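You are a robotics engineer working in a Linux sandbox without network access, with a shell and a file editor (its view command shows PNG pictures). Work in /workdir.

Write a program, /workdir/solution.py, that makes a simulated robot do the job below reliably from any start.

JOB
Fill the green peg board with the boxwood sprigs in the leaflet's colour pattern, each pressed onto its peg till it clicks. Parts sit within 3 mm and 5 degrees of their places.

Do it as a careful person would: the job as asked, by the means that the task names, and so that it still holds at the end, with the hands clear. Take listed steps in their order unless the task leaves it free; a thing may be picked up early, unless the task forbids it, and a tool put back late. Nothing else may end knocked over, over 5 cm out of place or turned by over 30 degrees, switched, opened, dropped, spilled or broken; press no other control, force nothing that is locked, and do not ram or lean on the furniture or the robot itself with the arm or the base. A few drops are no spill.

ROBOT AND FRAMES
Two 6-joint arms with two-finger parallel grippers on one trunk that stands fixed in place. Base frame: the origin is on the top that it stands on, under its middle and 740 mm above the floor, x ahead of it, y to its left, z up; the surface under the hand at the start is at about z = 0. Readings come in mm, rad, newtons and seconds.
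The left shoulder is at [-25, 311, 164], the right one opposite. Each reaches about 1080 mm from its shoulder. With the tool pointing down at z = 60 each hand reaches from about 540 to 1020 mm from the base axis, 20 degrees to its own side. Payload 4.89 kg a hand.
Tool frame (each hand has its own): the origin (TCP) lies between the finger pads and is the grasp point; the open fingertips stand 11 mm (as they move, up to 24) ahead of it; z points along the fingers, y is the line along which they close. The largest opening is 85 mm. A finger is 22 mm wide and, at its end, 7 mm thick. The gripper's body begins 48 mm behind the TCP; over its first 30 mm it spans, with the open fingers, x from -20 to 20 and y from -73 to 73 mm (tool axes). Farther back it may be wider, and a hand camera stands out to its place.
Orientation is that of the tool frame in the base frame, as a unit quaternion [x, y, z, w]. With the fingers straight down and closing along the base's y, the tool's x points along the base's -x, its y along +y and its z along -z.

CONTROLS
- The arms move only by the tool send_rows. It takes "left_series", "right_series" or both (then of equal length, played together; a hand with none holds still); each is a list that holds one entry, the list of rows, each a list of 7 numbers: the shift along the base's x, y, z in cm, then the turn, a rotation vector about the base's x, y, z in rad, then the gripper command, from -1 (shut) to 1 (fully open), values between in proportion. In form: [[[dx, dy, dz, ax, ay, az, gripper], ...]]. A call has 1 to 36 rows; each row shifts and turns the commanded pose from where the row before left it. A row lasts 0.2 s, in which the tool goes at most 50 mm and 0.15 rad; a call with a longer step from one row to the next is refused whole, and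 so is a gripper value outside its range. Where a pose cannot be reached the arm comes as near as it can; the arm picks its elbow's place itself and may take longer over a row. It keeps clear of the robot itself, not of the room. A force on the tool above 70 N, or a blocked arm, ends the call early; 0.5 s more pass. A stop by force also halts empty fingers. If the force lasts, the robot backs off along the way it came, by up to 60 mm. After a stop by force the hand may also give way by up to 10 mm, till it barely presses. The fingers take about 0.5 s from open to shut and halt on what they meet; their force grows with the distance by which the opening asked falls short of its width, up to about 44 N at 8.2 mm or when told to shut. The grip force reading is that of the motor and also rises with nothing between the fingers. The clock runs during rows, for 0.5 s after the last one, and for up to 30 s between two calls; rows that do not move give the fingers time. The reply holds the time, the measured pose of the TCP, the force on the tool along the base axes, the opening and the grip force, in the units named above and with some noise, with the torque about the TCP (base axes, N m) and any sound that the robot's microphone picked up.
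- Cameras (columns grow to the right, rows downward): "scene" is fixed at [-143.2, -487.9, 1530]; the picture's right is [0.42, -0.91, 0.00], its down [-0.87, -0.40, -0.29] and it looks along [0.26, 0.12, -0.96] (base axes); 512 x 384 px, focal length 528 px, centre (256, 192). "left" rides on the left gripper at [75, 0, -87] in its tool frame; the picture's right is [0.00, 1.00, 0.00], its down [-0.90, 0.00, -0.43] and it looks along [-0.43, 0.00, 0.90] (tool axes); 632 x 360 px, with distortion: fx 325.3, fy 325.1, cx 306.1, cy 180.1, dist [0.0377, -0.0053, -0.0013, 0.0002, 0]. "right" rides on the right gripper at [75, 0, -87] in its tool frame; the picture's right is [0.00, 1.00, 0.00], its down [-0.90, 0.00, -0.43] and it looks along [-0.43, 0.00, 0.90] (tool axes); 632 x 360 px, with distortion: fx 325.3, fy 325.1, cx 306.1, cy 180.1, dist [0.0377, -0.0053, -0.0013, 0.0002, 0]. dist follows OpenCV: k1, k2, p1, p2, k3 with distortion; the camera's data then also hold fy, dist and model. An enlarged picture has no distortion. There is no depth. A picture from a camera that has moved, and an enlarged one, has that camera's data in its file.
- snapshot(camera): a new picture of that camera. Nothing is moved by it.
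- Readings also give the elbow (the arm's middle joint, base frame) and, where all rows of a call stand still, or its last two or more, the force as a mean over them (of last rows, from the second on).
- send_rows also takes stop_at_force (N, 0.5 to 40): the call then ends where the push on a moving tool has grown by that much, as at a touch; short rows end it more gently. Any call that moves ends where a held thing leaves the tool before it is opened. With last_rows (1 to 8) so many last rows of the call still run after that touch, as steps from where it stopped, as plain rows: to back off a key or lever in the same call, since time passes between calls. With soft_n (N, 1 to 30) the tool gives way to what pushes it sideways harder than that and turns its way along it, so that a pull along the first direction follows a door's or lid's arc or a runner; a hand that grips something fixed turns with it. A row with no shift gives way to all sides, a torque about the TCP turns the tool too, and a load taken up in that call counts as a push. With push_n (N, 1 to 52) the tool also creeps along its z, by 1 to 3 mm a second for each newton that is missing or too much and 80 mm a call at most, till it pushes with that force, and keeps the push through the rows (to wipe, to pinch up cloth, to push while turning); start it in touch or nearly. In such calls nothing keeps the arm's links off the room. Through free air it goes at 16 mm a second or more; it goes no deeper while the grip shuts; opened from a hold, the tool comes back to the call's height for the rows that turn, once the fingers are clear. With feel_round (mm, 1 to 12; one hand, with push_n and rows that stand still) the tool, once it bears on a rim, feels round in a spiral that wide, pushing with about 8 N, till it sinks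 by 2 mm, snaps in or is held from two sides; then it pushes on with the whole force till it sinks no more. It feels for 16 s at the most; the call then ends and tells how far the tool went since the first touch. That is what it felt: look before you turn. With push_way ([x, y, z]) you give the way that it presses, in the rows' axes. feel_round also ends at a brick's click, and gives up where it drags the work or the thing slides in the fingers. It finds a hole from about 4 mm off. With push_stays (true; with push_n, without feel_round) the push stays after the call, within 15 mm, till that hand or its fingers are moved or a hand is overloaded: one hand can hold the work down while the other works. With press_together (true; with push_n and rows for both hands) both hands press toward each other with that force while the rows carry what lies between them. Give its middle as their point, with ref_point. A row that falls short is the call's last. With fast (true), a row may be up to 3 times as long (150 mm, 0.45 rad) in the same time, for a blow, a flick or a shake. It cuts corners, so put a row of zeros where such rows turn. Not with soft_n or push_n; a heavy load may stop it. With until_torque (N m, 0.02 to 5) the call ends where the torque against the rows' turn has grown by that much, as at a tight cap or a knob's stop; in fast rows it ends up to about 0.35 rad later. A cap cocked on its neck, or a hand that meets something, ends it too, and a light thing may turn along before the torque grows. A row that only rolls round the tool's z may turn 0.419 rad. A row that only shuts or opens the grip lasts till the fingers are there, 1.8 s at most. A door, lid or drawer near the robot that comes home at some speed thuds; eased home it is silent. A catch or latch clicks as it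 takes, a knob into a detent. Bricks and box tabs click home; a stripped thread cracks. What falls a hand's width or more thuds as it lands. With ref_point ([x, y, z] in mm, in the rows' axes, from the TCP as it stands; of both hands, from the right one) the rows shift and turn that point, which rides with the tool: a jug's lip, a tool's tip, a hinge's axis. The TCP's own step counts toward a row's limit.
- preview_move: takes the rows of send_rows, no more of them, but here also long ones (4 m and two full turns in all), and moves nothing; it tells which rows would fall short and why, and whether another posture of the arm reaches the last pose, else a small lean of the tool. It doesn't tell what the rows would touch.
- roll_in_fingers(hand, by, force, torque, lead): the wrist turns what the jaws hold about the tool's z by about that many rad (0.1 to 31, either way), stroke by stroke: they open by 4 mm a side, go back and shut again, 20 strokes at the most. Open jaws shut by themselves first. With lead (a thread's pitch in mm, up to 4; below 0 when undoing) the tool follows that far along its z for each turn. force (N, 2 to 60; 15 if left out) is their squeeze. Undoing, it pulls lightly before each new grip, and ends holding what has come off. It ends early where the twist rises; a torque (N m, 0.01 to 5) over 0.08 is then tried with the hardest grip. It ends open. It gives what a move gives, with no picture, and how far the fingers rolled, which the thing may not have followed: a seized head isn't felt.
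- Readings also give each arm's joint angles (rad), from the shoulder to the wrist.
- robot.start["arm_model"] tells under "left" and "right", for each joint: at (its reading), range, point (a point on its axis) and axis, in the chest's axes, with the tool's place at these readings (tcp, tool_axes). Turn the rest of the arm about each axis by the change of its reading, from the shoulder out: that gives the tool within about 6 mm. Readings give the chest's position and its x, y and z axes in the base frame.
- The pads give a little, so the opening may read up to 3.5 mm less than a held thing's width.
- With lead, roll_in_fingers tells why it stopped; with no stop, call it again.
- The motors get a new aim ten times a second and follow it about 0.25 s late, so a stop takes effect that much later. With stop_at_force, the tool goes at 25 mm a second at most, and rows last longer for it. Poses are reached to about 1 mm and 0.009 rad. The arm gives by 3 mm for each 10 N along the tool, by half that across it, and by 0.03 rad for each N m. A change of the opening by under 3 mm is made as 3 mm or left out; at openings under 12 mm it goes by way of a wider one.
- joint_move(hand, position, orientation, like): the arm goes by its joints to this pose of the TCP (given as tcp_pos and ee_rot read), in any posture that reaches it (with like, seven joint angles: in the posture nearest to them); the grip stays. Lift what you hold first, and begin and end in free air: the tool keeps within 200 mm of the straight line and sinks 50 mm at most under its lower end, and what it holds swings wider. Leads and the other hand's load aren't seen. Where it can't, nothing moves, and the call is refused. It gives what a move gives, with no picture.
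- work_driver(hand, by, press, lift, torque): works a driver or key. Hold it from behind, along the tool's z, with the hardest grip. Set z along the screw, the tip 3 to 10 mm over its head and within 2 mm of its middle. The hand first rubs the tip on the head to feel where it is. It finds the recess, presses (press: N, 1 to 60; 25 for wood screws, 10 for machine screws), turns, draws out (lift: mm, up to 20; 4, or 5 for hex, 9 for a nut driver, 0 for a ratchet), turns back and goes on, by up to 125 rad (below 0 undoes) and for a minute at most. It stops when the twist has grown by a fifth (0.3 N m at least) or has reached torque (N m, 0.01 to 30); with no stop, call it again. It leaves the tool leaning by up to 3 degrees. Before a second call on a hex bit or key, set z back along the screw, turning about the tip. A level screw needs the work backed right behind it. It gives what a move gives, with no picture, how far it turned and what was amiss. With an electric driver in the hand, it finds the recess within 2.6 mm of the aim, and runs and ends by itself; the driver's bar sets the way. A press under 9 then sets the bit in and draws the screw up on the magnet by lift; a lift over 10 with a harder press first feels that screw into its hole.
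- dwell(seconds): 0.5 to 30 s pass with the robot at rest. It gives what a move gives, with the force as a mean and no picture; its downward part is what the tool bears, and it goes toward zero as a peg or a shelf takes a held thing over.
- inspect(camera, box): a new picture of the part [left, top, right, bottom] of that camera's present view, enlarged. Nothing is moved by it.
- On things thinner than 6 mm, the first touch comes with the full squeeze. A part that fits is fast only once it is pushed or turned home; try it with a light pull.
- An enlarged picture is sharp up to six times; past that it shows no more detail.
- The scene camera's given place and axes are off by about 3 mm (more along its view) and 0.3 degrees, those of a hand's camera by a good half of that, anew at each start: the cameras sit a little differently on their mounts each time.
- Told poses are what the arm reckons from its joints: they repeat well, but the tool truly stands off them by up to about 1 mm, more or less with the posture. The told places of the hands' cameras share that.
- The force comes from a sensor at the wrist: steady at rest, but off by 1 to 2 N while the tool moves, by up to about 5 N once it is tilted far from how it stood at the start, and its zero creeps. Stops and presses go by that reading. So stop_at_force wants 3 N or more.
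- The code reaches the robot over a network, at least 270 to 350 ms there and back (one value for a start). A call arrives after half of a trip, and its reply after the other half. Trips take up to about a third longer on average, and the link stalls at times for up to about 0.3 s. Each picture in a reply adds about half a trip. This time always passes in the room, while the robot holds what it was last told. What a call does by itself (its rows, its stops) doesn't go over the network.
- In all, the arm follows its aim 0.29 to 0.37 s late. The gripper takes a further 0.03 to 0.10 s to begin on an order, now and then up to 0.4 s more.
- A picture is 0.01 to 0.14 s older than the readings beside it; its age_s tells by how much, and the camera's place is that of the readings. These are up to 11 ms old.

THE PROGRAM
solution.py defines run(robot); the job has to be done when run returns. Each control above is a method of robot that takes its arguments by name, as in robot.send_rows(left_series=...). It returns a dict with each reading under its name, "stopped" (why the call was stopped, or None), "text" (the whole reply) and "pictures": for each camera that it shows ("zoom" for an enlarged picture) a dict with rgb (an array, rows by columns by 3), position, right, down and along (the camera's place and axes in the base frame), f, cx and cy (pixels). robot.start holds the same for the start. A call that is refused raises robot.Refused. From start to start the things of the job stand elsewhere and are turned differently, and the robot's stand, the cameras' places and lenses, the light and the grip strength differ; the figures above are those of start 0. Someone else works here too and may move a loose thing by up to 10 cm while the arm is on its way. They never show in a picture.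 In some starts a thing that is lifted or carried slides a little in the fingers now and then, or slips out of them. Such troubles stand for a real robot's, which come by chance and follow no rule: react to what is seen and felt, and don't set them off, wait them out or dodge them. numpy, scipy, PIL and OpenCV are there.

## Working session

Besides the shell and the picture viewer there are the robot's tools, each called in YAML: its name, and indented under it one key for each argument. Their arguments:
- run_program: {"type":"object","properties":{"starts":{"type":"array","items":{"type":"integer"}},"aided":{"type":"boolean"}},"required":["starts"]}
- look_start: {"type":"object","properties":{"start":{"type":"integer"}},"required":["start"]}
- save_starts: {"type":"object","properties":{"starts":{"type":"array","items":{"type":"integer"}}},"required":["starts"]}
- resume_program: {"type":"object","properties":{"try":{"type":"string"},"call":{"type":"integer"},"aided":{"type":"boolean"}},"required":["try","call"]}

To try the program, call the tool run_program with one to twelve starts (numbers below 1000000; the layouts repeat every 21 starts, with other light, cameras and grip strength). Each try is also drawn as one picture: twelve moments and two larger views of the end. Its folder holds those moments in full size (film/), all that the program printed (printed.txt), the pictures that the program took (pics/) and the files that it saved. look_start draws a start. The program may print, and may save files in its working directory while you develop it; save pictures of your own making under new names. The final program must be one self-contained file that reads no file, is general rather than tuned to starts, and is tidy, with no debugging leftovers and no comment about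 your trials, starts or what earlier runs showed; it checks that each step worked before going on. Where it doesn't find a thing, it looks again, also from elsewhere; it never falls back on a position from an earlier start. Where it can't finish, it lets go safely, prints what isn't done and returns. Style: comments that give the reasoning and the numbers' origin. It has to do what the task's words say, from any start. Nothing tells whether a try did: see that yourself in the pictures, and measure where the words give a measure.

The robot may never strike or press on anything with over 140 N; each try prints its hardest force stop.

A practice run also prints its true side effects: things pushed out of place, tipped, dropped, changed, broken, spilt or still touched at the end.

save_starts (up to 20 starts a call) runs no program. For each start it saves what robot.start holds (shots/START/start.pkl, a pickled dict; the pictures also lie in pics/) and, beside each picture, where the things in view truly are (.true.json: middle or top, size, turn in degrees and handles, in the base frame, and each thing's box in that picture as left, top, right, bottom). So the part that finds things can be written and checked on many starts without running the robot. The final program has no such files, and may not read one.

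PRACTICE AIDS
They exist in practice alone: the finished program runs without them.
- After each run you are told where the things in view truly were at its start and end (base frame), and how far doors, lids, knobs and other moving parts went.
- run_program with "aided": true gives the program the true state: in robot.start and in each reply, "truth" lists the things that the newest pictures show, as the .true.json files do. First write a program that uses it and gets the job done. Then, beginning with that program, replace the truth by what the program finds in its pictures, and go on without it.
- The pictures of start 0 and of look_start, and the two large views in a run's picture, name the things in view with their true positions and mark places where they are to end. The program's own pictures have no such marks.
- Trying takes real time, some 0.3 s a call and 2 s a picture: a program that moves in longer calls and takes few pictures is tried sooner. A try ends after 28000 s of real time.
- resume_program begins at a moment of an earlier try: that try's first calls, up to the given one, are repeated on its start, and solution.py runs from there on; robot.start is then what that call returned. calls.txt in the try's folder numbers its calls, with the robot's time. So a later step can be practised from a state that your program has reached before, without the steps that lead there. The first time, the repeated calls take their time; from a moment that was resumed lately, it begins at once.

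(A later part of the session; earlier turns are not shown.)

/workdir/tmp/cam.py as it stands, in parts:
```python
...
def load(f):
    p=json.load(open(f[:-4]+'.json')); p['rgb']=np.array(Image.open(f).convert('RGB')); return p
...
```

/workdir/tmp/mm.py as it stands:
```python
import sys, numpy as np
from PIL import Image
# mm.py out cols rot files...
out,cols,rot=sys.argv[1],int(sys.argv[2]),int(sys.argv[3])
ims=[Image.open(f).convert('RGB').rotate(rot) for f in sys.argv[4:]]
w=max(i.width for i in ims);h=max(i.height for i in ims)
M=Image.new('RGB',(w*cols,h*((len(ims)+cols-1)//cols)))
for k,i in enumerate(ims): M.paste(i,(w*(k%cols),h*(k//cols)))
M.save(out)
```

View /workdir/tmp/a.png

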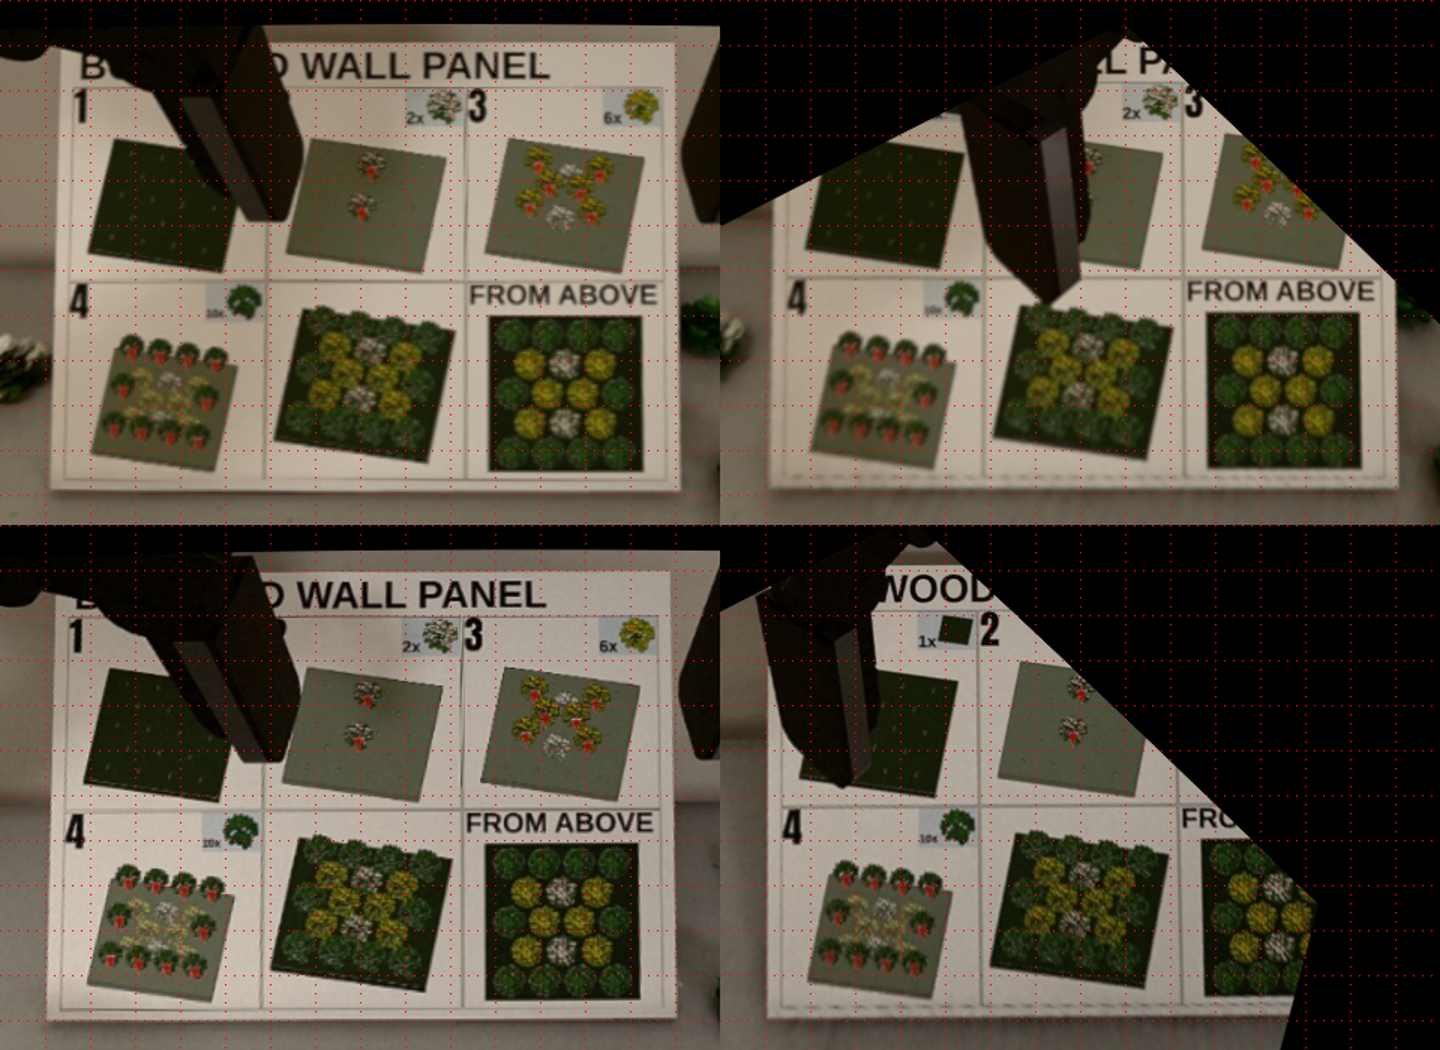

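```bash
cd /workdir
python3 tmp/mm.py tmp/a.png 2 180 data/cal2/008_zoom.png data/cal2/015_zoom.png data/cal2/036_right.png data/cal2/040_right.png data/cal2/041_zoom.png data/cal2/027_right.png; cat data/cal2/008_zoom.json; echo; cat data/cal2/041_zoom.json; python3 -c "
from PIL import Image
print(Image.open('/workdir/data/cal2/008_zoom.png').size,Image.open('/workdir/data/cal2/041_zoom.png').size)"; grep -n inspect runs/009_start2/solution.py
```

```text
{"position": [248.6, -444.7, 217.7], "right": [-0.0008, 1.0, 0.0025], "down": [0.903, -0.0004, 0.4297], "along": [0.4297, 0.0027, -0.903], "f": 668.6, "cx": 306.2, "cy": 365.6, "age_s": 0.055}
{"position": [314.5, -445.4, 206.6], "right": [-0.0035, 1.0, 0.0064], "down": [0.903, 0.0003, 0.4297], "along": [0.4297, 0.0073, -0.903], "f": 1033.4, "cx": 316.3, "cy": 568.7, "age_s": 0.044}(632, 357) (632, 357)
79:        robot.inspect(camera='right',box=[156,0,466,176])
94:    robot.inspect(camera='right',box=[206,0,406,112])
```

View /workdir/tmp/a.png

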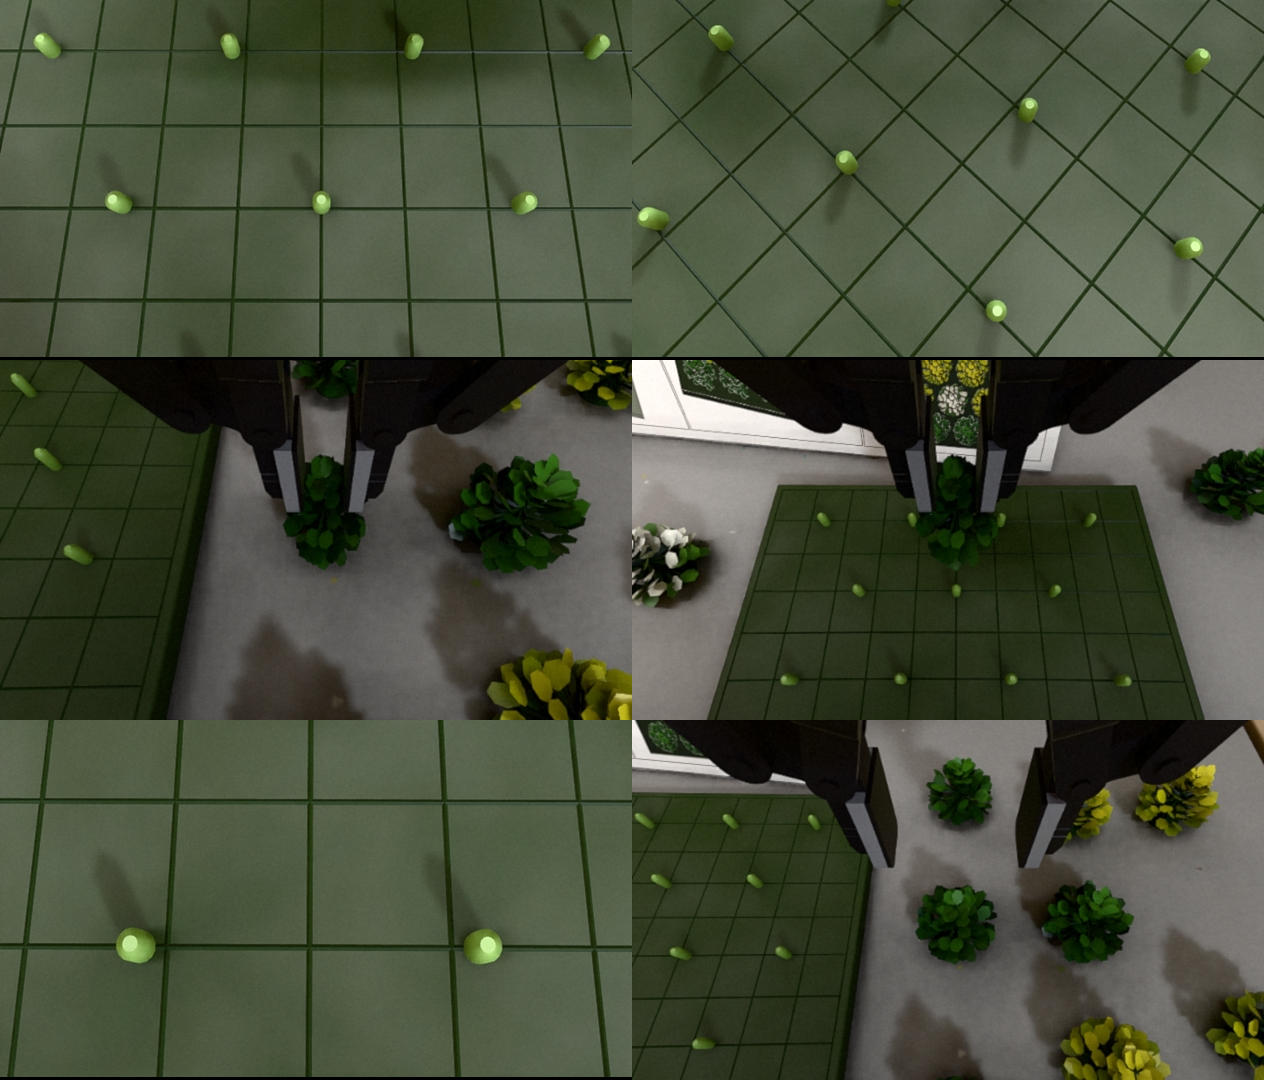

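```bash
mkdir -p /workdir/src; cd /workdir; cat > src/a_vision.py <<'E'
"""Fill the peg board with boxwood sprigs in the leaflet's colour pattern.

The right arm does all the work; the left one is only moved out of its way.

1. Read the pattern off the leaflet, find the board and the sprigs, and calibrate the hand
   camera on the pegs.
2. For each peg, in the order of the leaflet's steps: look closely at a sprig of its colour,
   squeeze the sprig's top from two sides so that it sits on a known axis, carry it over,
   sight the peg again, feel the sprig onto it and press till it clicks.
3. Look over the board and mend what is missing.

Lengths are in mm, angles in rad, forces in N; places are in the base frame.
"""
import re
from dataclasses import dataclass

import cv2
import numpy as np
from scipy import ndimage
from scipy.optimize import least_squares
from scipy.spatial.transform import Rotation

# The board, measured in calibrated pictures. Its own x runs across the rows, away from the reader.
BOARD_SIDE = 250.0
BOARD_TOP = 16.0
PEG_TOP = 27.0
PEG_PROFILE = ((16.0, 3.5), (23.0, 2.9), (27.0, 1.4))       # (height, radius)
PEGS = np.array([(47.2 * (2 - row), 57.4 * ((count - 1) / 2 - k))
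                 for row, count in enumerate((4, 3, 4, 3, 4)) for k in range(count)])

# A sprig, measured by touch: a wide body with a narrow top on it, both soft.
SPRIG_RADIUS = 25.0
SPRIG_HEIGHT = 46.0
SHOULDER = 30.5                 # height of the body
TOP_WIDTH = 23.0                # the top at rest; the full grip squashes it to about 16.5

# The leaflet is an A3 sheet on a stand. Its own origin is the middle of the lower edge and its x
# runs away from the reader. The "from above" panel is a dark square at the lower right.
SHEET_WIDTH = 420.0
SHEET_LENGTH = 300.0
SHEET_LEAN = np.radians(61)
STAND_DEPTH = 193.0
PANEL_SIDE = 103.0
PANEL_MIDDLE = (64.0, -134.0)   # up the slope, to the left


class GiveUp(Exception):
    """The job cannot be carried on."""


def heading(angle):
    return np.array([np.cos(angle), np.sin(angle)])


def turned(points, angle):
    """Turn points about the vertical."""
    c, s = heading(angle)
    return np.asarray(points, float) @ np.array([[c, s], [-s, c]])


def at_height(points, z):
    points = np.asarray(points, float)
    return np.concatenate([points, np.broadcast_to(z, points.shape[:-1])[..., None]], -1)


def grid_round(middle, half, step):
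    """A square grid of table places, indexed [x, y]."""
    ticks = np.arange(-half, half + step / 2, step)
    return np.stack(np.meshgrid(middle[0] + ticks, middle[1] + ticks, indexing="ij"), -1)


def ramp(value, low, high):
    return np.clip((value - low) / (high - low), 0, 1)


def blurred(image, sigma):
    return cv2.GaussianBlur(image, (0, 0), sigma)


def ring_mean(image, inner, outer):
    """The mean of an image over a ring round each pixel."""
    ticks = np.arange(-int(outer) - 1, int(outer) + 2)
    radius = np.hypot(ticks[:, None], ticks)
    ring = np.clip(outer + 0.5 - radius, 0, 1) * np.clip(radius + 1 - inner, 0, 1)
    return cv2.filter2D(image.astype(np.float32), -1, ring / ring.sum())


def tints(rgb):
    """Greenness and yellowness, both 0 for grey. The added 8 calms the grain in dark pixels."""
    red, green, blue = np.moveaxis(rgb, -1, 0)
    return (green - red) / (green + red + 8), (green - blue) / (green + blue + 8)


def colour_name(rgb):
    """Sprigs measure (greenness, yellowness): green (0.4, 0.7), yellow (0, 0.8), white (0, 0.05)."""
    greenness, yellowness = tints(rgb)
    return "green" if greenness > 0.12 else "yellow" if yellowness > 0.35 else "white"


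def grey_gain(picture):
    """Channel gains that turn the table, which is most of the near-grey pixels, neutral."""
    rgb = blurred(np.asarray(picture["rgb"], np.float32), 1.5)
    greenness, yellowness = tints(rgb)
    table = np.median(rgb[(abs(greenness) < 0.12) & (abs(yellowness) < 0.17) & (rgb[..., 1] > 50)], 0)
    return (table[1] / table).astype(np.float32)


class View:
    """A picture and its camera. mount is the error of the told camera pose: a shift and a turn."""

    def __init__(self, picture, gain, mount):
        self.picture = picture
        self.rgb = np.asarray(picture["rgb"], np.float32) * gain
        self.lens = np.array([[picture["f"], 0, picture["cx"]],
                              [0, picture.get("fy", picture["f"]), picture["cy"]], [0, 0, 1]], float)
        self.distortion = np.array(picture.get("dist", np.zeros(5)), float)
        self.set_mount(mount)

    def set_mount(self, mount):
        told = np.array([self.picture[axis] for axis in ("right", "down", "along")], float)
        self.eye = self.picture["position"] + mount[:3] @ told
        self.axes = Rotation.from_rotvec(mount[3:]).as_matrix().T @ told

    def slopes(self, points):
        """Where points lie in the picture of an ideal camera with focal length 1."""
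        local = (points - self.eye) @ self.axes.T
        return np.clip(local[..., :2] / np.maximum(local[..., 2:], 1), -1.5, 1.5)

    def pixels(self, points):
        x, y = np.moveaxis(self.slopes(points), -1, 0)
        k1, k2, p1, p2, k3 = self.distortion
        r2 = x * x + y * y
        radial = 1 + r2 * (k1 + r2 * (k2 + r2 * k3))
        bent = np.stack([x * radial + 2 * p1 * x * y + p2 * (r2 + 2 * x * x),
                         y * radial + 2 * p2 * x * y + p1 * (r2 + 2 * y * y)], -1)
        return bent * np.diag(self.lens)[:2] + self.lens[:2, 2]

    def shows(self, points):
        """Which points lie in the picture and not behind the fully open fingers."""
        pixels = self.pixels(points)
        inside = ((pixels >= 0) & (pixels <= np.array(self.rgb.shape[1::-1]) - 1)).all(-1)
        x, y = np.moveaxis(self.slopes(points), -1, 0)
        # The fingers are two wedges that rise from the picture's lower corners.
        fingers = (y > 0.12) & (abs(x) > 0.3) & ((abs(x) < 0.34 + 1.15 * y) | (y > 0.38))
        return inside & ~fingers

    def sample(self, points):
        """The picture's colours at a grid of points."""
        pixels = self.pixels(points).astype(np.float32)
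        return cv2.remap(self.rgb, pixels[..., 0], pixels[..., 1], cv2.INTER_LINEAR,
                         borderMode=cv2.BORDER_REPLICATE)


@dataclass
class Leaflet:
    place: np.ndarray
    yaw: float

    def on_sheet(self, spots):
        """The points at (up the slope, to the left) on the printed side."""
        spots = np.asarray(spots, float)
        flat = turned(spots * (np.cos(SHEET_LEAN), 1), self.yaw) + self.place
        return at_height(flat, 2 + spots[..., 0] * np.sin(SHEET_LEAN))

    def on_panel(self, spots):
        """The points of the panel that picture these spots of the board."""
        return self.on_sheet(np.asarray(spots) * PANEL_SIDE / BOARD_SIDE + PANEL_MIDDLE)

    def footprint(self):
        return self.place + turned([(x, y * SHEET_WIDTH / 2) for x in (0, STAND_DEPTH) for y in (-1, 1)],
                                   self.yaw)

    def distance(self, points):
        """How far points are outside the wedge that the sheet and its stand fill."""
        x, y = np.moveaxis(turned(points[..., :2] - self.place, -self.yaw), -1, 0)
        z = points[..., 2]
        across = np.max([z * np.cos(SHEET_LEAN) - x * np.sin(SHEET_LEAN), x - STAND_DEPTH,
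                         z - SHEET_LENGTH * np.sin(SHEET_LEAN) - 4], 0)
        return np.hypot(np.maximum(across, 0), np.maximum(abs(y) - SHEET_WIDTH / 2, 0))

    def hides(self, eye, points):
        """Which points are seen through the sheet, where the printed sprigs would mislead."""
        origin, up, left = self.on_sheet([(0, 0), (1, 0), (0, 1)])
        up, left = up - origin, left - origin
        normal = np.cross(up, left)
        rays = points - eye
        with np.errstate(divide="ignore", invalid="ignore"):
            hit = eye - origin + rays * (((origin - eye) @ normal) / (rays @ normal))[..., None]
        return ((abs(hit @ left) < SHEET_WIDTH / 2 + 3)
                & (abs(hit @ up - SHEET_LENGTH / 2) < SHEET_LENGTH / 2 + 3))


def find_leaflet(view):
    """The leaflet's pose from its panel: the one dark quadrangle that fits a square of that size."""
    green = blurred(view.rgb[..., 1], 0.7)
    paper = cv2.dilate(green, np.ones((61, 61), np.uint8))
    dark = cv2.morphologyEx((green < 0.55 * paper).astype(np.uint8), cv2.MORPH_OPEN, np.ones((3, 3), np.uint8))
    count, labels, stats, _ = cv2.connectedComponentsWithStats(dark, connectivity=4)
    corners = BOARD_SIDE / 2 * np.array([(1, 1), (1, -1), (-1, -1), (-1, 1)])
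    best, least = None, 0.025       # the other, skewed drawings misfit by over 5 % of their size
    for label in range(1, count):
        if not 800 < stats[label, cv2.CC_STAT_AREA] < 30000:
            continue
        hull = cv2.convexHull(cv2.findNonZero((labels == label).astype(np.uint8)))
        size = cv2.arcLength(hull, True) / 4
        quad = cv2.approxPolyDP(hull, 0.1 * size, True)[:, 0].astype(float)
        if len(quad) != 4:
            continue
        # The camera hangs upside down: the panel's upper left corner is the picture's lower right.
        offsets = quad - quad.mean(0)
        quad = quad[np.argsort(np.arctan2(offsets[:, 1], offsets[:, 0]) % (2 * np.pi))]
        yaw = np.arctan2(view.axes[2, 1], view.axes[2, 0])
        guess = np.r_[view.eye[:2] + 250 * heading(yaw), yaw]
        fit = least_squares(lambda q: (view.pixels(Leaflet(q[:2], q[2]).on_panel(corners)) - quad).ravel(),
                            guess, x_scale=(100, 100, 1))
        misfit = np.sqrt(np.mean(fit.fun ** 2)) / size
        if misfit < least:
            best, least = Leaflet(fit.x[:2], fit.x[2]), misfit
    return best


def read_pattern(view, leaflet):
    """The colour of each peg's sprig in the panel."""
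    return [colour_name(view.sample(leaflet.on_panel(grid_round(peg, 12, 2))).mean((0, 1))) for peg in PEGS]


@dataclass
class Board:
    place: np.ndarray
    yaw: float

    def pegs(self):
        return self.place + turned(PEGS, self.yaw)

    def distance(self, places):
        """How far places lie outside the board's outline; negative inside."""
        return abs(turned(places - self.place, -self.yaw)).max(-1) - BOARD_SIDE / 2


def find_board(views, leaflet, middle):
    """The board's outline: the dull green square. Its yaw is known up to quarter turns."""
    step = 3.0
    grid = grid_round(middle, 540, step)
    points = at_height(grid, BOARD_TOP)
    votes = np.zeros(grid.shape[:2])
    for view in views:
        greenness, yellowness = tints(blurred(view.sample(points), 1))
        # The board measures 0.06 to 0.16 and 0.26 to 0.42; the table is at 0 in both.
        dull_green = (greenness > 0.025) & (yellowness > 0.13)
        votes += np.where(dull_green, 1, -0.7) * (view.shows(points) & ~leaflet.hides(view.eye, points))
    # An opening wider than a sprig leaves the board alone.
    solid = ndimage.binary_opening(ndimage.binary_closing(votes > 0, np.ones((3, 3))), np.ones((21, 21)))
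    labels, count = ndimage.label(solid)
    for label in range(1, count + 1):
        place, sides, degrees = cv2.minAreaRect(grid[labels == label].astype(np.float32))
        if all(abs(side - BOARD_SIDE) < 30 for side in sides):
            return Board(np.array(place), np.radians(degrees))
    return None


def find_peg(view, guess, reach):
    """The foot of a peg within reach of a guess, by its outline as seen from this camera."""
    step = 0.25
    lean = (guess - view.eye[:2]) / (view.eye[2] - BOARD_TOP)
    half = np.ceil(6 + (PEG_TOP - BOARD_TOP) * np.abs(lean).max())
    points = at_height(grid_round(guess, half + reach, step), BOARD_TOP)
    if not view.shows(at_height(grid_round(guess, half, half), BOARD_TOP)).all():
        return None
    offsets = grid_round((0, 0), half, step)
    outline = np.zeros(offsets.shape[:2], np.float32)
    for z in np.arange(BOARD_TOP, PEG_TOP + 0.1, 0.5):
        radius = np.interp(z, *zip(*PEG_PROFILE))
        away = np.linalg.norm(offsets - lean * (z - BOARD_TOP), axis=-1)
        outline = np.maximum(outline, ramp(radius - away, -0.3, 0.3).astype(np.float32))
    # In green minus blue a peg stands out from the board on its lit and its shaded side alike.
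    rgb = view.sample(points)
    vivid = rgb[..., 1] - rgb[..., 2]
    match = cv2.matchTemplate(np.minimum(vivid, 1.9 * np.median(vivid)), outline, cv2.TM_CCOEFF_NORMED)
    i, j = np.unravel_index(match.argmax(), match.shape)
    if match[i, j] < 0.7 or not (0 < i < len(match) - 1 and 0 < j < len(match) - 1):
        return None
    crest = [(c - a) / (2 * (2 * b - a - c) + 1e-9) for a, b, c in (match[i - 1:i + 2, j], match[i, j - 1:j + 2])]
    return guess - reach + step * (np.array([i, j]) + crest)


@dataclass(eq=False)
class Sprig:
    place: np.ndarray
    colour: str
    score: float
    failures: int = 0


def leafiness(rgb, step):
    """1 on foliage, 0 on the table or the board: by a strong tint or, for white leaves, by roughness."""
    _, yellowness = tints(blurred(rgb, 1.5 / step))
    level = np.log(rgb.mean(-1) + 12)
    roughness = blurred(abs(blurred(level, 1.4 / step) - blurred(level, 4 / step)), 3 / step)
    # Sprigs have a roughness of 0.08 to 0.23, the table of about 0.02.
    return ramp(yellowness, 0.42, 0.56), ramp(roughness, 0.05, 0.1)


def find_sprigs(view, leaflet, middle, half, step):
    """The sprigs in a square of the table: discs of foliage with little of it round them."""
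    grid = grid_round(middle, half, step)
    points = at_height(grid, 25.0)          # a sprig is widest at about half its height
    rgb = view.sample(points)
    seen = view.shows(points) & ~leaflet.hides(view.eye, points)
    whole = ring_mean(seen, 0, 24 / step) > 0.97
    mean = ring_mean(rgb, 0, 17 / step)
    greenness, yellowness = tints(mean)
    tinted, rough = leafiness(rgb, step)
    sprigs = []
    for foliage, radius, fitting in ((tinted, 23, (yellowness > 0.45) & (greenness > -0.06)),
                                     (rough, 25, (abs(yellowness - 0.05) < 0.15) & (abs(greenness) < 0.06))):
        foliage = foliage * seen
        score = ring_mean(foliage, 0, radius / step) - ring_mean(foliage, (radius + 5) / step, (radius + 13) / step)
        peaks = (score == ndimage.maximum_filter(score, int(40 / step))) & (score > 0.5) & whole & fitting
        for i, j in np.argwhere(peaks):
            if all(np.linalg.norm(grid[i, j] - other.place) > 35 for other in sprigs):
                sprigs.append(Sprig(grid[i, j], colour_name(mean[i, j]), float(score[i, j])))
    return sprigs
E
cat > tmp/t6.py <<'E'
import sys,glob,pickle,time; sys.path[:0]=['tmp','src']
from cam import load
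from a_vision import *
np.set_printoptions(suppress=True,precision=2,linewidth=170)
DB=pickle.load(open('data/truth.pkl','rb')); E={}
for s in (0,2,3,4,5,6,7,9,10):
    fs=[f for f in sorted(glob.glob(f'data/s{s}/0*_right.png')) if '000_' not in f]
    g=grey_gain(load(fs[2])); vs=[View(load(f),g,np.zeros(6)) for f in fs]
    t=time.time(); L=find_leaflet(vs[5]); pat=''.join(c[0] for c in read_pattern(vs[5],L))
    B=find_board(vs[:5],L,(350,-350))
    print(s,L.place,np.degrees(L.yaw).round(1),pat,B.place,np.degrees(B.yaw).round(1),round(time.time()-t,1))
    T=np.array([t['centre'][:2] for t in DB[s] if t['name']=='boxwood sprig']); hit=np.zeros(len(T),int)
    for k,v in enumerate(vs[:5]):
        for p in find_sprigs(v,L,(350,-350),600,2.):
            d=np.linalg.norm(T-p.place,axis=1)
            if d.min()<15: hit[d.argmin()]+=1; E.setdefault(p.colour,[]).append([d.min(),p.score])
            else: print('   extra',k,p)
    print('   missed',T[hit==0],round(time.time()-t,1))
for c in E: print(c,len(E[c]),np.percentile(E[c],[0,5,50,95,100],axis=0).T)
E
python3 tmp/t6.py
```

```text
0 [ 504.5  -275.18] 0.3 ggggywygyygywygggg [ 323. -347.] 90.0 0.3
   extra 1 Sprig(place=array([  78., -900.]), colour='white', score=0.515503466129303, failures=0)
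   extra 2 Sprig(place=array([ 424., -446.]), colour='yellow', score=0.6166369915008545, failures=0)
   missed [[ 551. -633.]
 [ 633. -656.]] 1.5
2 [ 493.42 -304.49] -6.7 ggggywygyygywygggg [ 324.5 -443. ] 90.0 0.2
   extra 0 Sprig(place=array([ 226., -492.]), colour='green', score=0.593903660774231, failures=0)
   extra 2 Sprig(place=array([ 418., -540.]), colour='green', score=0.5728158354759216, failures=0)
   extra 4 Sprig(place=array([ 112., -370.]), colour='white', score=0.527997612953186, failures=0)
   missed [[ 662. -758.]
 [ 600. -602.]] 1.1
3 [ 510.6  -348.52] -4.4 ggggywygyygywygggg [ 323. -443.] 0.0 0.2
   extra 0 Sprig(place=array([ 198., -884.]), colour='white', score=0.5000799298286438, failures=0)
   extra 1 Sprig(place=array([ -14., -880.]), colour='white', score=0.5022162795066833, failures=0)
   extra 2 Sprig(place=array([352., -84.]), colour='green', score=0.6385766863822937, failures=0)
   extra 3 Sprig(place=array([352., -80.]), colour='green', score=0.7646619081497192, failures=0)
   extra 3 Sprig(place=array([ 402., -216.]), colour='green', score=0.7808416485786438, failures=0)
   extra 3 Sprig(place=array([250., 240.]), colour='white', score=0.6114627122879028, failures=0)
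   extra 4 Sprig(place=array([ 396., -216.]), colour='green', score=0.78106689453125, failures=0)
   missed [[ 601. -653.]] 1.2
4 [ 524.54 -369.33] 0.2 ggggywygyygywygggg [ 321.5 -444.5] 0.0 0.2
   extra 0 Sprig(place=array([ 220., -520.]), colour='yellow', score=0.5318295955657959, failures=0)
   extra 2 Sprig(place=array([ 208., -148.]), colour='green', score=0.8241487145423889, failures=0)
   extra 2 Sprig(place=array([ 420., -540.]), colour='yellow', score=0.5204240083694458, failures=0)
   extra 3 Sprig(place=array([ 206., -142.]), colour='green', score=0.8599206805229187, failures=0)
   extra 3 Sprig(place=array([252., 242.]), colour='white', score=0.5998542904853821, failures=0)
   extra 4 Sprig(place=array([ 202., -142.]), colour='green', score=0.8192113041877747, failures=0)
   extra 4 Sprig(place=array([  8., -22.]), colour='white', score=0.5521281361579895, failures=0)
   missed [[ 619. -748.]] 1.2
5 [ 463.  -311.5] 0.9 ggggywygyygywygggg [ 273.5 -396.5] 90.0 0.2
   extra 0 Sprig(place=array([ 236., -496.]), colour='green', score=0.5476804971694946, failures=0)
   extra 1 Sprig(place=array([  28., -946.]), colour='white', score=0.6486219763755798, failures=0)
   extra 2 Sprig(place=array([ 494., -822.]), colour='white', score=0.5034428834915161, failures=0)
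   extra 4 Sprig(place=array([  8., -24.]), colour='white', score=0.5150747299194336, failures=0)
   missed [] 1.3
6 [ 521.52 -371.38] 0.6 ggggywygyygywygggg [ 321.5 -446. ] 0.0 0.2
   extra 0 Sprig(place=array([ 414., -546.]), colour='green', score=0.5083348751068115, failures=0)
   extra 0 Sprig(place=array([ 414., -442.]), colour='yellow', score=0.5116875171661377, failures=0)
   extra 0 Sprig(place=array([ 198., -882.]), colour='white', score=0.5004600286483765, failures=0)
   extra 2 Sprig(place=array([ 420., -542.]), colour='yellow', score=0.5570555925369263, failures=0)
   extra 3 Sprig(place=array([250., 236.]), colour='white', score=0.5890538096427917, failures=0)
   extra 4 Sprig(place=array([ 418., -448.]), colour='yellow', score=0.5319317579269409, failures=0)
   extra 4 Sprig(place=array([  4., -30.]), colour='white', score=0.5686563849449158, failures=0)
   missed [[ 591. -720.]
 [ 633. -636.]] 1.3
7 [ 504.48 -173.78] 1.0 ggggywygyygywygggg [ 326. -248.] 90.0 0.2
   extra 0 Sprig(place=array([  88., -792.]), colour='white', score=0.5267652273178101, failures=0)
   extra 0 Sprig(place=array([ 110., -862.]), colour='white', score=0.5975486636161804, failures=0)
   extra 1 Sprig(place=array([ 102., -868.]), colour='white', score=0.5816351771354675, failures=0)
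   extra 2 Sprig(place=array([312., -30.]), colour='white', score=0.8732078075408936, failures=0)
   extra 4 Sprig(place=array([  6., -22.]), colour='white', score=0.5218605995178223, failures=0)
   missed [] 1.3
9 [ 502.33 -367.22] 4.9 ggggywygyygywygggg [ 324.5 -443. ] 0.0 0.4
   extra 0 Sprig(place=array([ 226., -492.]), colour='green', score=0.5471006035804749, failures=0)
   extra 0 Sprig(place=array([ 198., -884.]), colour='white', score=0.502954363822937, failures=0)
   extra 2 Sprig(place=array([ 420., -538.]), colour='green', score=0.5424942374229431, failures=0)
   extra 2 Sprig(place=array([488., -22.]), colour='green', score=0.6609062552452087, failures=0)
   extra 3 Sprig(place=array([486., -22.]), colour='green', score=0.7521909475326538, failures=0)
   missed [[ 667. -682.]
 [ 595. -693.]] 1.4
10 [ 522.58 -386.31] 0.3 ggggywygyygywygggg [ 322.86 -444.  ] 89.0 0.2
   extra 0 Sprig(place=array([ 218., -520.]), colour='yellow', score=0.5303322076797485, failures=0)
   extra 2 Sprig(place=array([190., -62.]), colour='green', score=0.8068298101425171, failures=0)
   extra 2 Sprig(place=array([ 424., -542.]), colour='yellow', score=0.5509077310562134, failures=0)
   extra 2 Sprig(place=array([334.,  24.]), colour='white', score=0.9035234451293945, failures=0)
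   extra 3 Sprig(place=array([190., -56.]), colour='green', score=0.8283625245094299, failures=0)
   extra 3 Sprig(place=array([ 460., -262.]), colour='green', score=0.8053459525108337, failures=0)
   extra 3 Sprig(place=array([252., 240.]), colour='white', score=0.6090919971466064, failures=0)
   extra 4 Sprig(place=array([186., -52.]), colour='green', score=0.7990427017211914, failures=0)
   extra 4 Sprig(place=array([ 456., -260.]), colour='green', score=0.8607317805290222, failures=0)
   extra 4 Sprig(place=array([ 116., -366.]), colour='white', score=0.5208346247673035, failures=0)
   missed [[ 665. -674.]
 [ 574. -703.]] 1.5
yellow 103 [[ 0.    1.    5.    9.79 12.17]
 [ 0.71  0.84  0.92  0.97  0.98]]
green 175 [[ 0.    1.    4.12  8.49 12.08]
 [ 0.53  0.65  0.8   0.86  0.91]]
white 34 [[ 1.    1.27  6.56 10.28 13.34]
 [ 0.73  0.83  0.89  0.96  0.97]]
```

```bash
cd /workdir; cut -c1-210 runs/009_start2/printed.txt | grep -v TRUTH | sed -n 3,24p; cat > tmp/t7.py <<'E'
import sys,glob,pickle,time; sys.path[:0]=['tmp','src']
from cam import load
import a_vision as A
from a_vision import *
np.set_printoptions(suppress=True,precision=2,linewidth=170)
g=grey_gain(load([f for f in sorted(glob.glob(f'data/s2/0*_right.png')) if '000_' not in f][2]))
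for kind in ('zoom','right'):
  vs=[View(load(f),g,np.zeros(6)) for f in sorted(glob.glob(f'data/cal2/0*_{kind}.png')) if '000_' not in f][:5]
  for prof in (((16,3.5),(23,2.9),(27,1.4)),((16,3.),(23,3),(27,1.4)),((16,3.3),(24,2.9),(27,1.4)),((16,3.2),(21,3.2),(27,1.4)),((16,3.6),(24,3.2),(27,1.4))):
    A.PEG_PROFILE=prof; B=Board(np.array([324.,-444]),0); obs=[]; t=time.time()
    for v in vs:
        for i,p in enumerate(B.pegs()):
            if np.linalg.norm(p-v.eye[:2])>130: continue
            q=find_peg(v,p,6)
            if q is not None: obs.append((v,i,v.slopes(at_height(q,16))))
    def res(q):
        P=at_height(Board(q[:2],q[2]).pegs(),16)
        for v in vs: v.set_mount(q[3:])
        return np.r_[np.ravel([(v.slopes(P[i])-n)*200 for v,i,n in obs])/0.15,q[3:6]/2,q[6:]/0.004]
    r=least_squares(res,np.r_[324,-444,np.zeros(7)],loss='soft_l1')
    print(kind,prof,len(obs),r.x[:2],np.degrees(r.x[2]).round(2),r.x[3:6],np.degrees(r.x[6:]),'rms',(r.fun[:-6]*0.15).std().round(3),round(time.time()-t,1))
    for v in vs: v.set_mount(np.zeros(6))
E
python3 tmp/t7.py
```

```text
[324.0, -445.0, 300.0, 0.0, 0.0] 10.5 [323.4, -445.3, 299.7] [0.0, 1.0, 0.0, 0.0] [0.0, -0.8, -0.2] [0.12, -0.01, -0.01] 85.1 0.1 None []
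[324.0, -445.0, 130.0, 0.0, 0.0] 13.1 [323.2, -445.0, 130.3] [0.0, 1.0, 0.001, -0.001] [0.12, -1.07, -0.47] [0.11, -0.02, -0.01] 85.1 0.0 None []
[324.0, -445.0, 130.0, -1.2, 0.0] 17.7 [323.7, -445.0, 130.0] [0.564, 0.826, 0.0, -0.001] [-0.18, -0.47, 0.34] [0.07, -0.03, -0.02] 85.1 0.2 None []
[324.0, -445.0, 130.0, -2.4, 0.0] 22.2 [323.7, -445.0, 129.8] [0.932, 0.362, 0.001, 0.0] [0.17, -0.44, 0.05] [0.08, 0.03, 0.0] 85.1 0.0 None []
[324.0, -445.0, 130.0, 1.2, 0.0] 30.3 [323.8, -444.6, 129.7] [-0.564, 0.826, 0.002, 0.001] [-0.4, -0.27, -0.18] [0.01, -0.08, -0.01] 85.1 0.0 None []
[324.0, -445.0, 130.0, 2.4, 0.0] 34.9 [323.7, -445.2, 129.4] [0.932, -0.362, 0.0, 0.001] [-0.21, -0.77, 0.18] [0.09, 0.0, -0.01] 85.1 0.1 None []
[324.0, -445.0, 130.0, 0.0, 0.0] 40.6 [323.4, -445.1, 129.5] [0.001, 1.0, 0.002, -0.002] [-0.3, -0.4, 0.4] [0.07, -0.05, -0.02] 85.1 0.0 None []
[344.0, -630.0, 120.0, 0.0, 0.0] 43.2 [343.3, -630.2, 120.0] [0.001, 1.0, 0.002, -0.001] [-0.31, -1.26, -0.69] [0.05, -0.06, -0.01] 47.2 0.1 None []
[346.0, -628.0, 80.0, -1.57, 0.0] 47.6 [346.0, -627.7, 79.7] [0.706, 0.708, 0.002, -0.001] [-0.26, -0.44, -0.29] [0.07, -0.06, 0.0] 47.2 0.2 None []
[346.0, -628.0, 56.5, -1.57, 0.0] 49.3 [345.8, -627.3, 56.4] [0.706, 0.708, 0.002, -0.001] [0.02, -0.89, -0.48] [0.12, -0.05, 0.02] 47.2 0.0 None []
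grip 51.6 [345.9, -627.4, 56.7] [0.706, 0.708, 0.001, 0.0] [-0.67, -0.34, 1.87] [0.13, -0.07, 0.02] 16.5 41.4 None []
grip 53.2 [345.7, -627.3, 55.7] [0.706, 0.708, 0.001, 0.0] [-0.43, -0.74, 0.44] [0.13, -0.03, 0.01] 34.0 0.0 None []
[346.0, -628.0, 56.5, 0.0, 0.0] 57.2 [345.8, -627.5, 55.6] [-0.002, 1.0, 0.004, 0.0] [-0.6, -0.59, -0.75] [0.08, -0.08, 0.0] 34.0 0.1 None []
grip 58.8 [345.9, -627.6, 56.4] [-0.002, 1.0, 0.004, 0.0] [-0.73, -0.51, -0.39] [0.09, -0.12, -0.01] 16.8 42.0 None []
{'name': 'boxwood sprig', 'centre': [346.0, -628.0, 23.0], 'size': [50.0, 50.0, 46.0], 'yaw': 23.0, 'tilt': 1, 'foot_top_z': [0.0, 47.0]}
[346.0, -628.0, 120.0, 0.0, 0.0] 61.0 [346.0, -627.8, 119.5] [-0.002, 1.0, 0.004, 0.0] [-0.71, -0.39, -0.45] [0.16, -0.09, -0.02] 16.8 41.6 None []
[389.0, -445.0, 120.0, 0.0, 0.0] 63.4 [389.0, -445.0, 119.4] [-0.002, 1.0, 0.003, -0.001] [0.03, 0.07, -0.65] [0.1, 0.0, 0.01] 16.8 41.9 None []
                                                                                                                                                                                                                  
zoom ((16, 3.5), (23, 2.9), (27, 1.4)) 25 [ 324.34 -443.72] -0.05 [-0.7  -1.22  2.55] [-0.35 -0.    0.02] rms 0.206 0.2
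zoom ((16, 3.0), (23, 3), (27, 1.4)) 25 [ 324.35 -443.68] -0.03 [-0.39  0.3   1.99] [-0.03 -0.08 -0.02] rms 0.177 0.2
zoom ((16, 3.3), (24, 2.9), (27, 1.4)) 25 [ 324.33 -443.71] -0.05 [-0.65 -0.28  2.02] [-0.17 -0.01  0.01] rms 0.177 0.2
zoom ((16, 3.2), (21, 3.2), (27, 1.4)) 25 [ 324.35 -443.68] -0.05 [-0.65 -0.93  2.38] [-0.3  -0.01  0.01] rms 0.214 0.2
zoom ((16, 3.6), (24, 3.2), (27, 1.4)) 25 [ 324.35 -443.75] -0.06 [-0.68 -0.66  1.99] [-0.27 -0.    0.01] rms 0.219 0.2
right ((16, 3.5), (23, 2.9), (27, 1.4)) 48 [ 324.23 -443.72] -0.04 [-0.26 -1.19  3.15] [-0.3  -0.09 -0.04] rms 0.192 0.4
right ((16, 3.0), (23, 3), (27, 1.4)) 48 [ 324.23 -443.7 ] -0.03 [0.03 0.   2.65] [-0.06 -0.16 -0.06] rms 0.167 0.5
right ((16, 3.3), (24, 2.9), (27, 1.4)) 48 [ 324.22 -443.71] -0.03 [-0.15 -0.39  2.72] [-0.15 -0.11 -0.04] rms 0.165 0.5
right ((16, 3.2), (21, 3.2), (27, 1.4)) 48 [ 324.23 -443.71] -0.03 [-0.14 -1.    3.04] [-0.27 -0.12 -0.05] rms 0.186 0.4
right ((16, 3.6), (24, 3.2), (27, 1.4)) 48 [ 324.24 -443.71] -0.04 [-0.13 -0.31  2.68] [-0.13 -0.12 -0.05] rms 0.165 0.5
```

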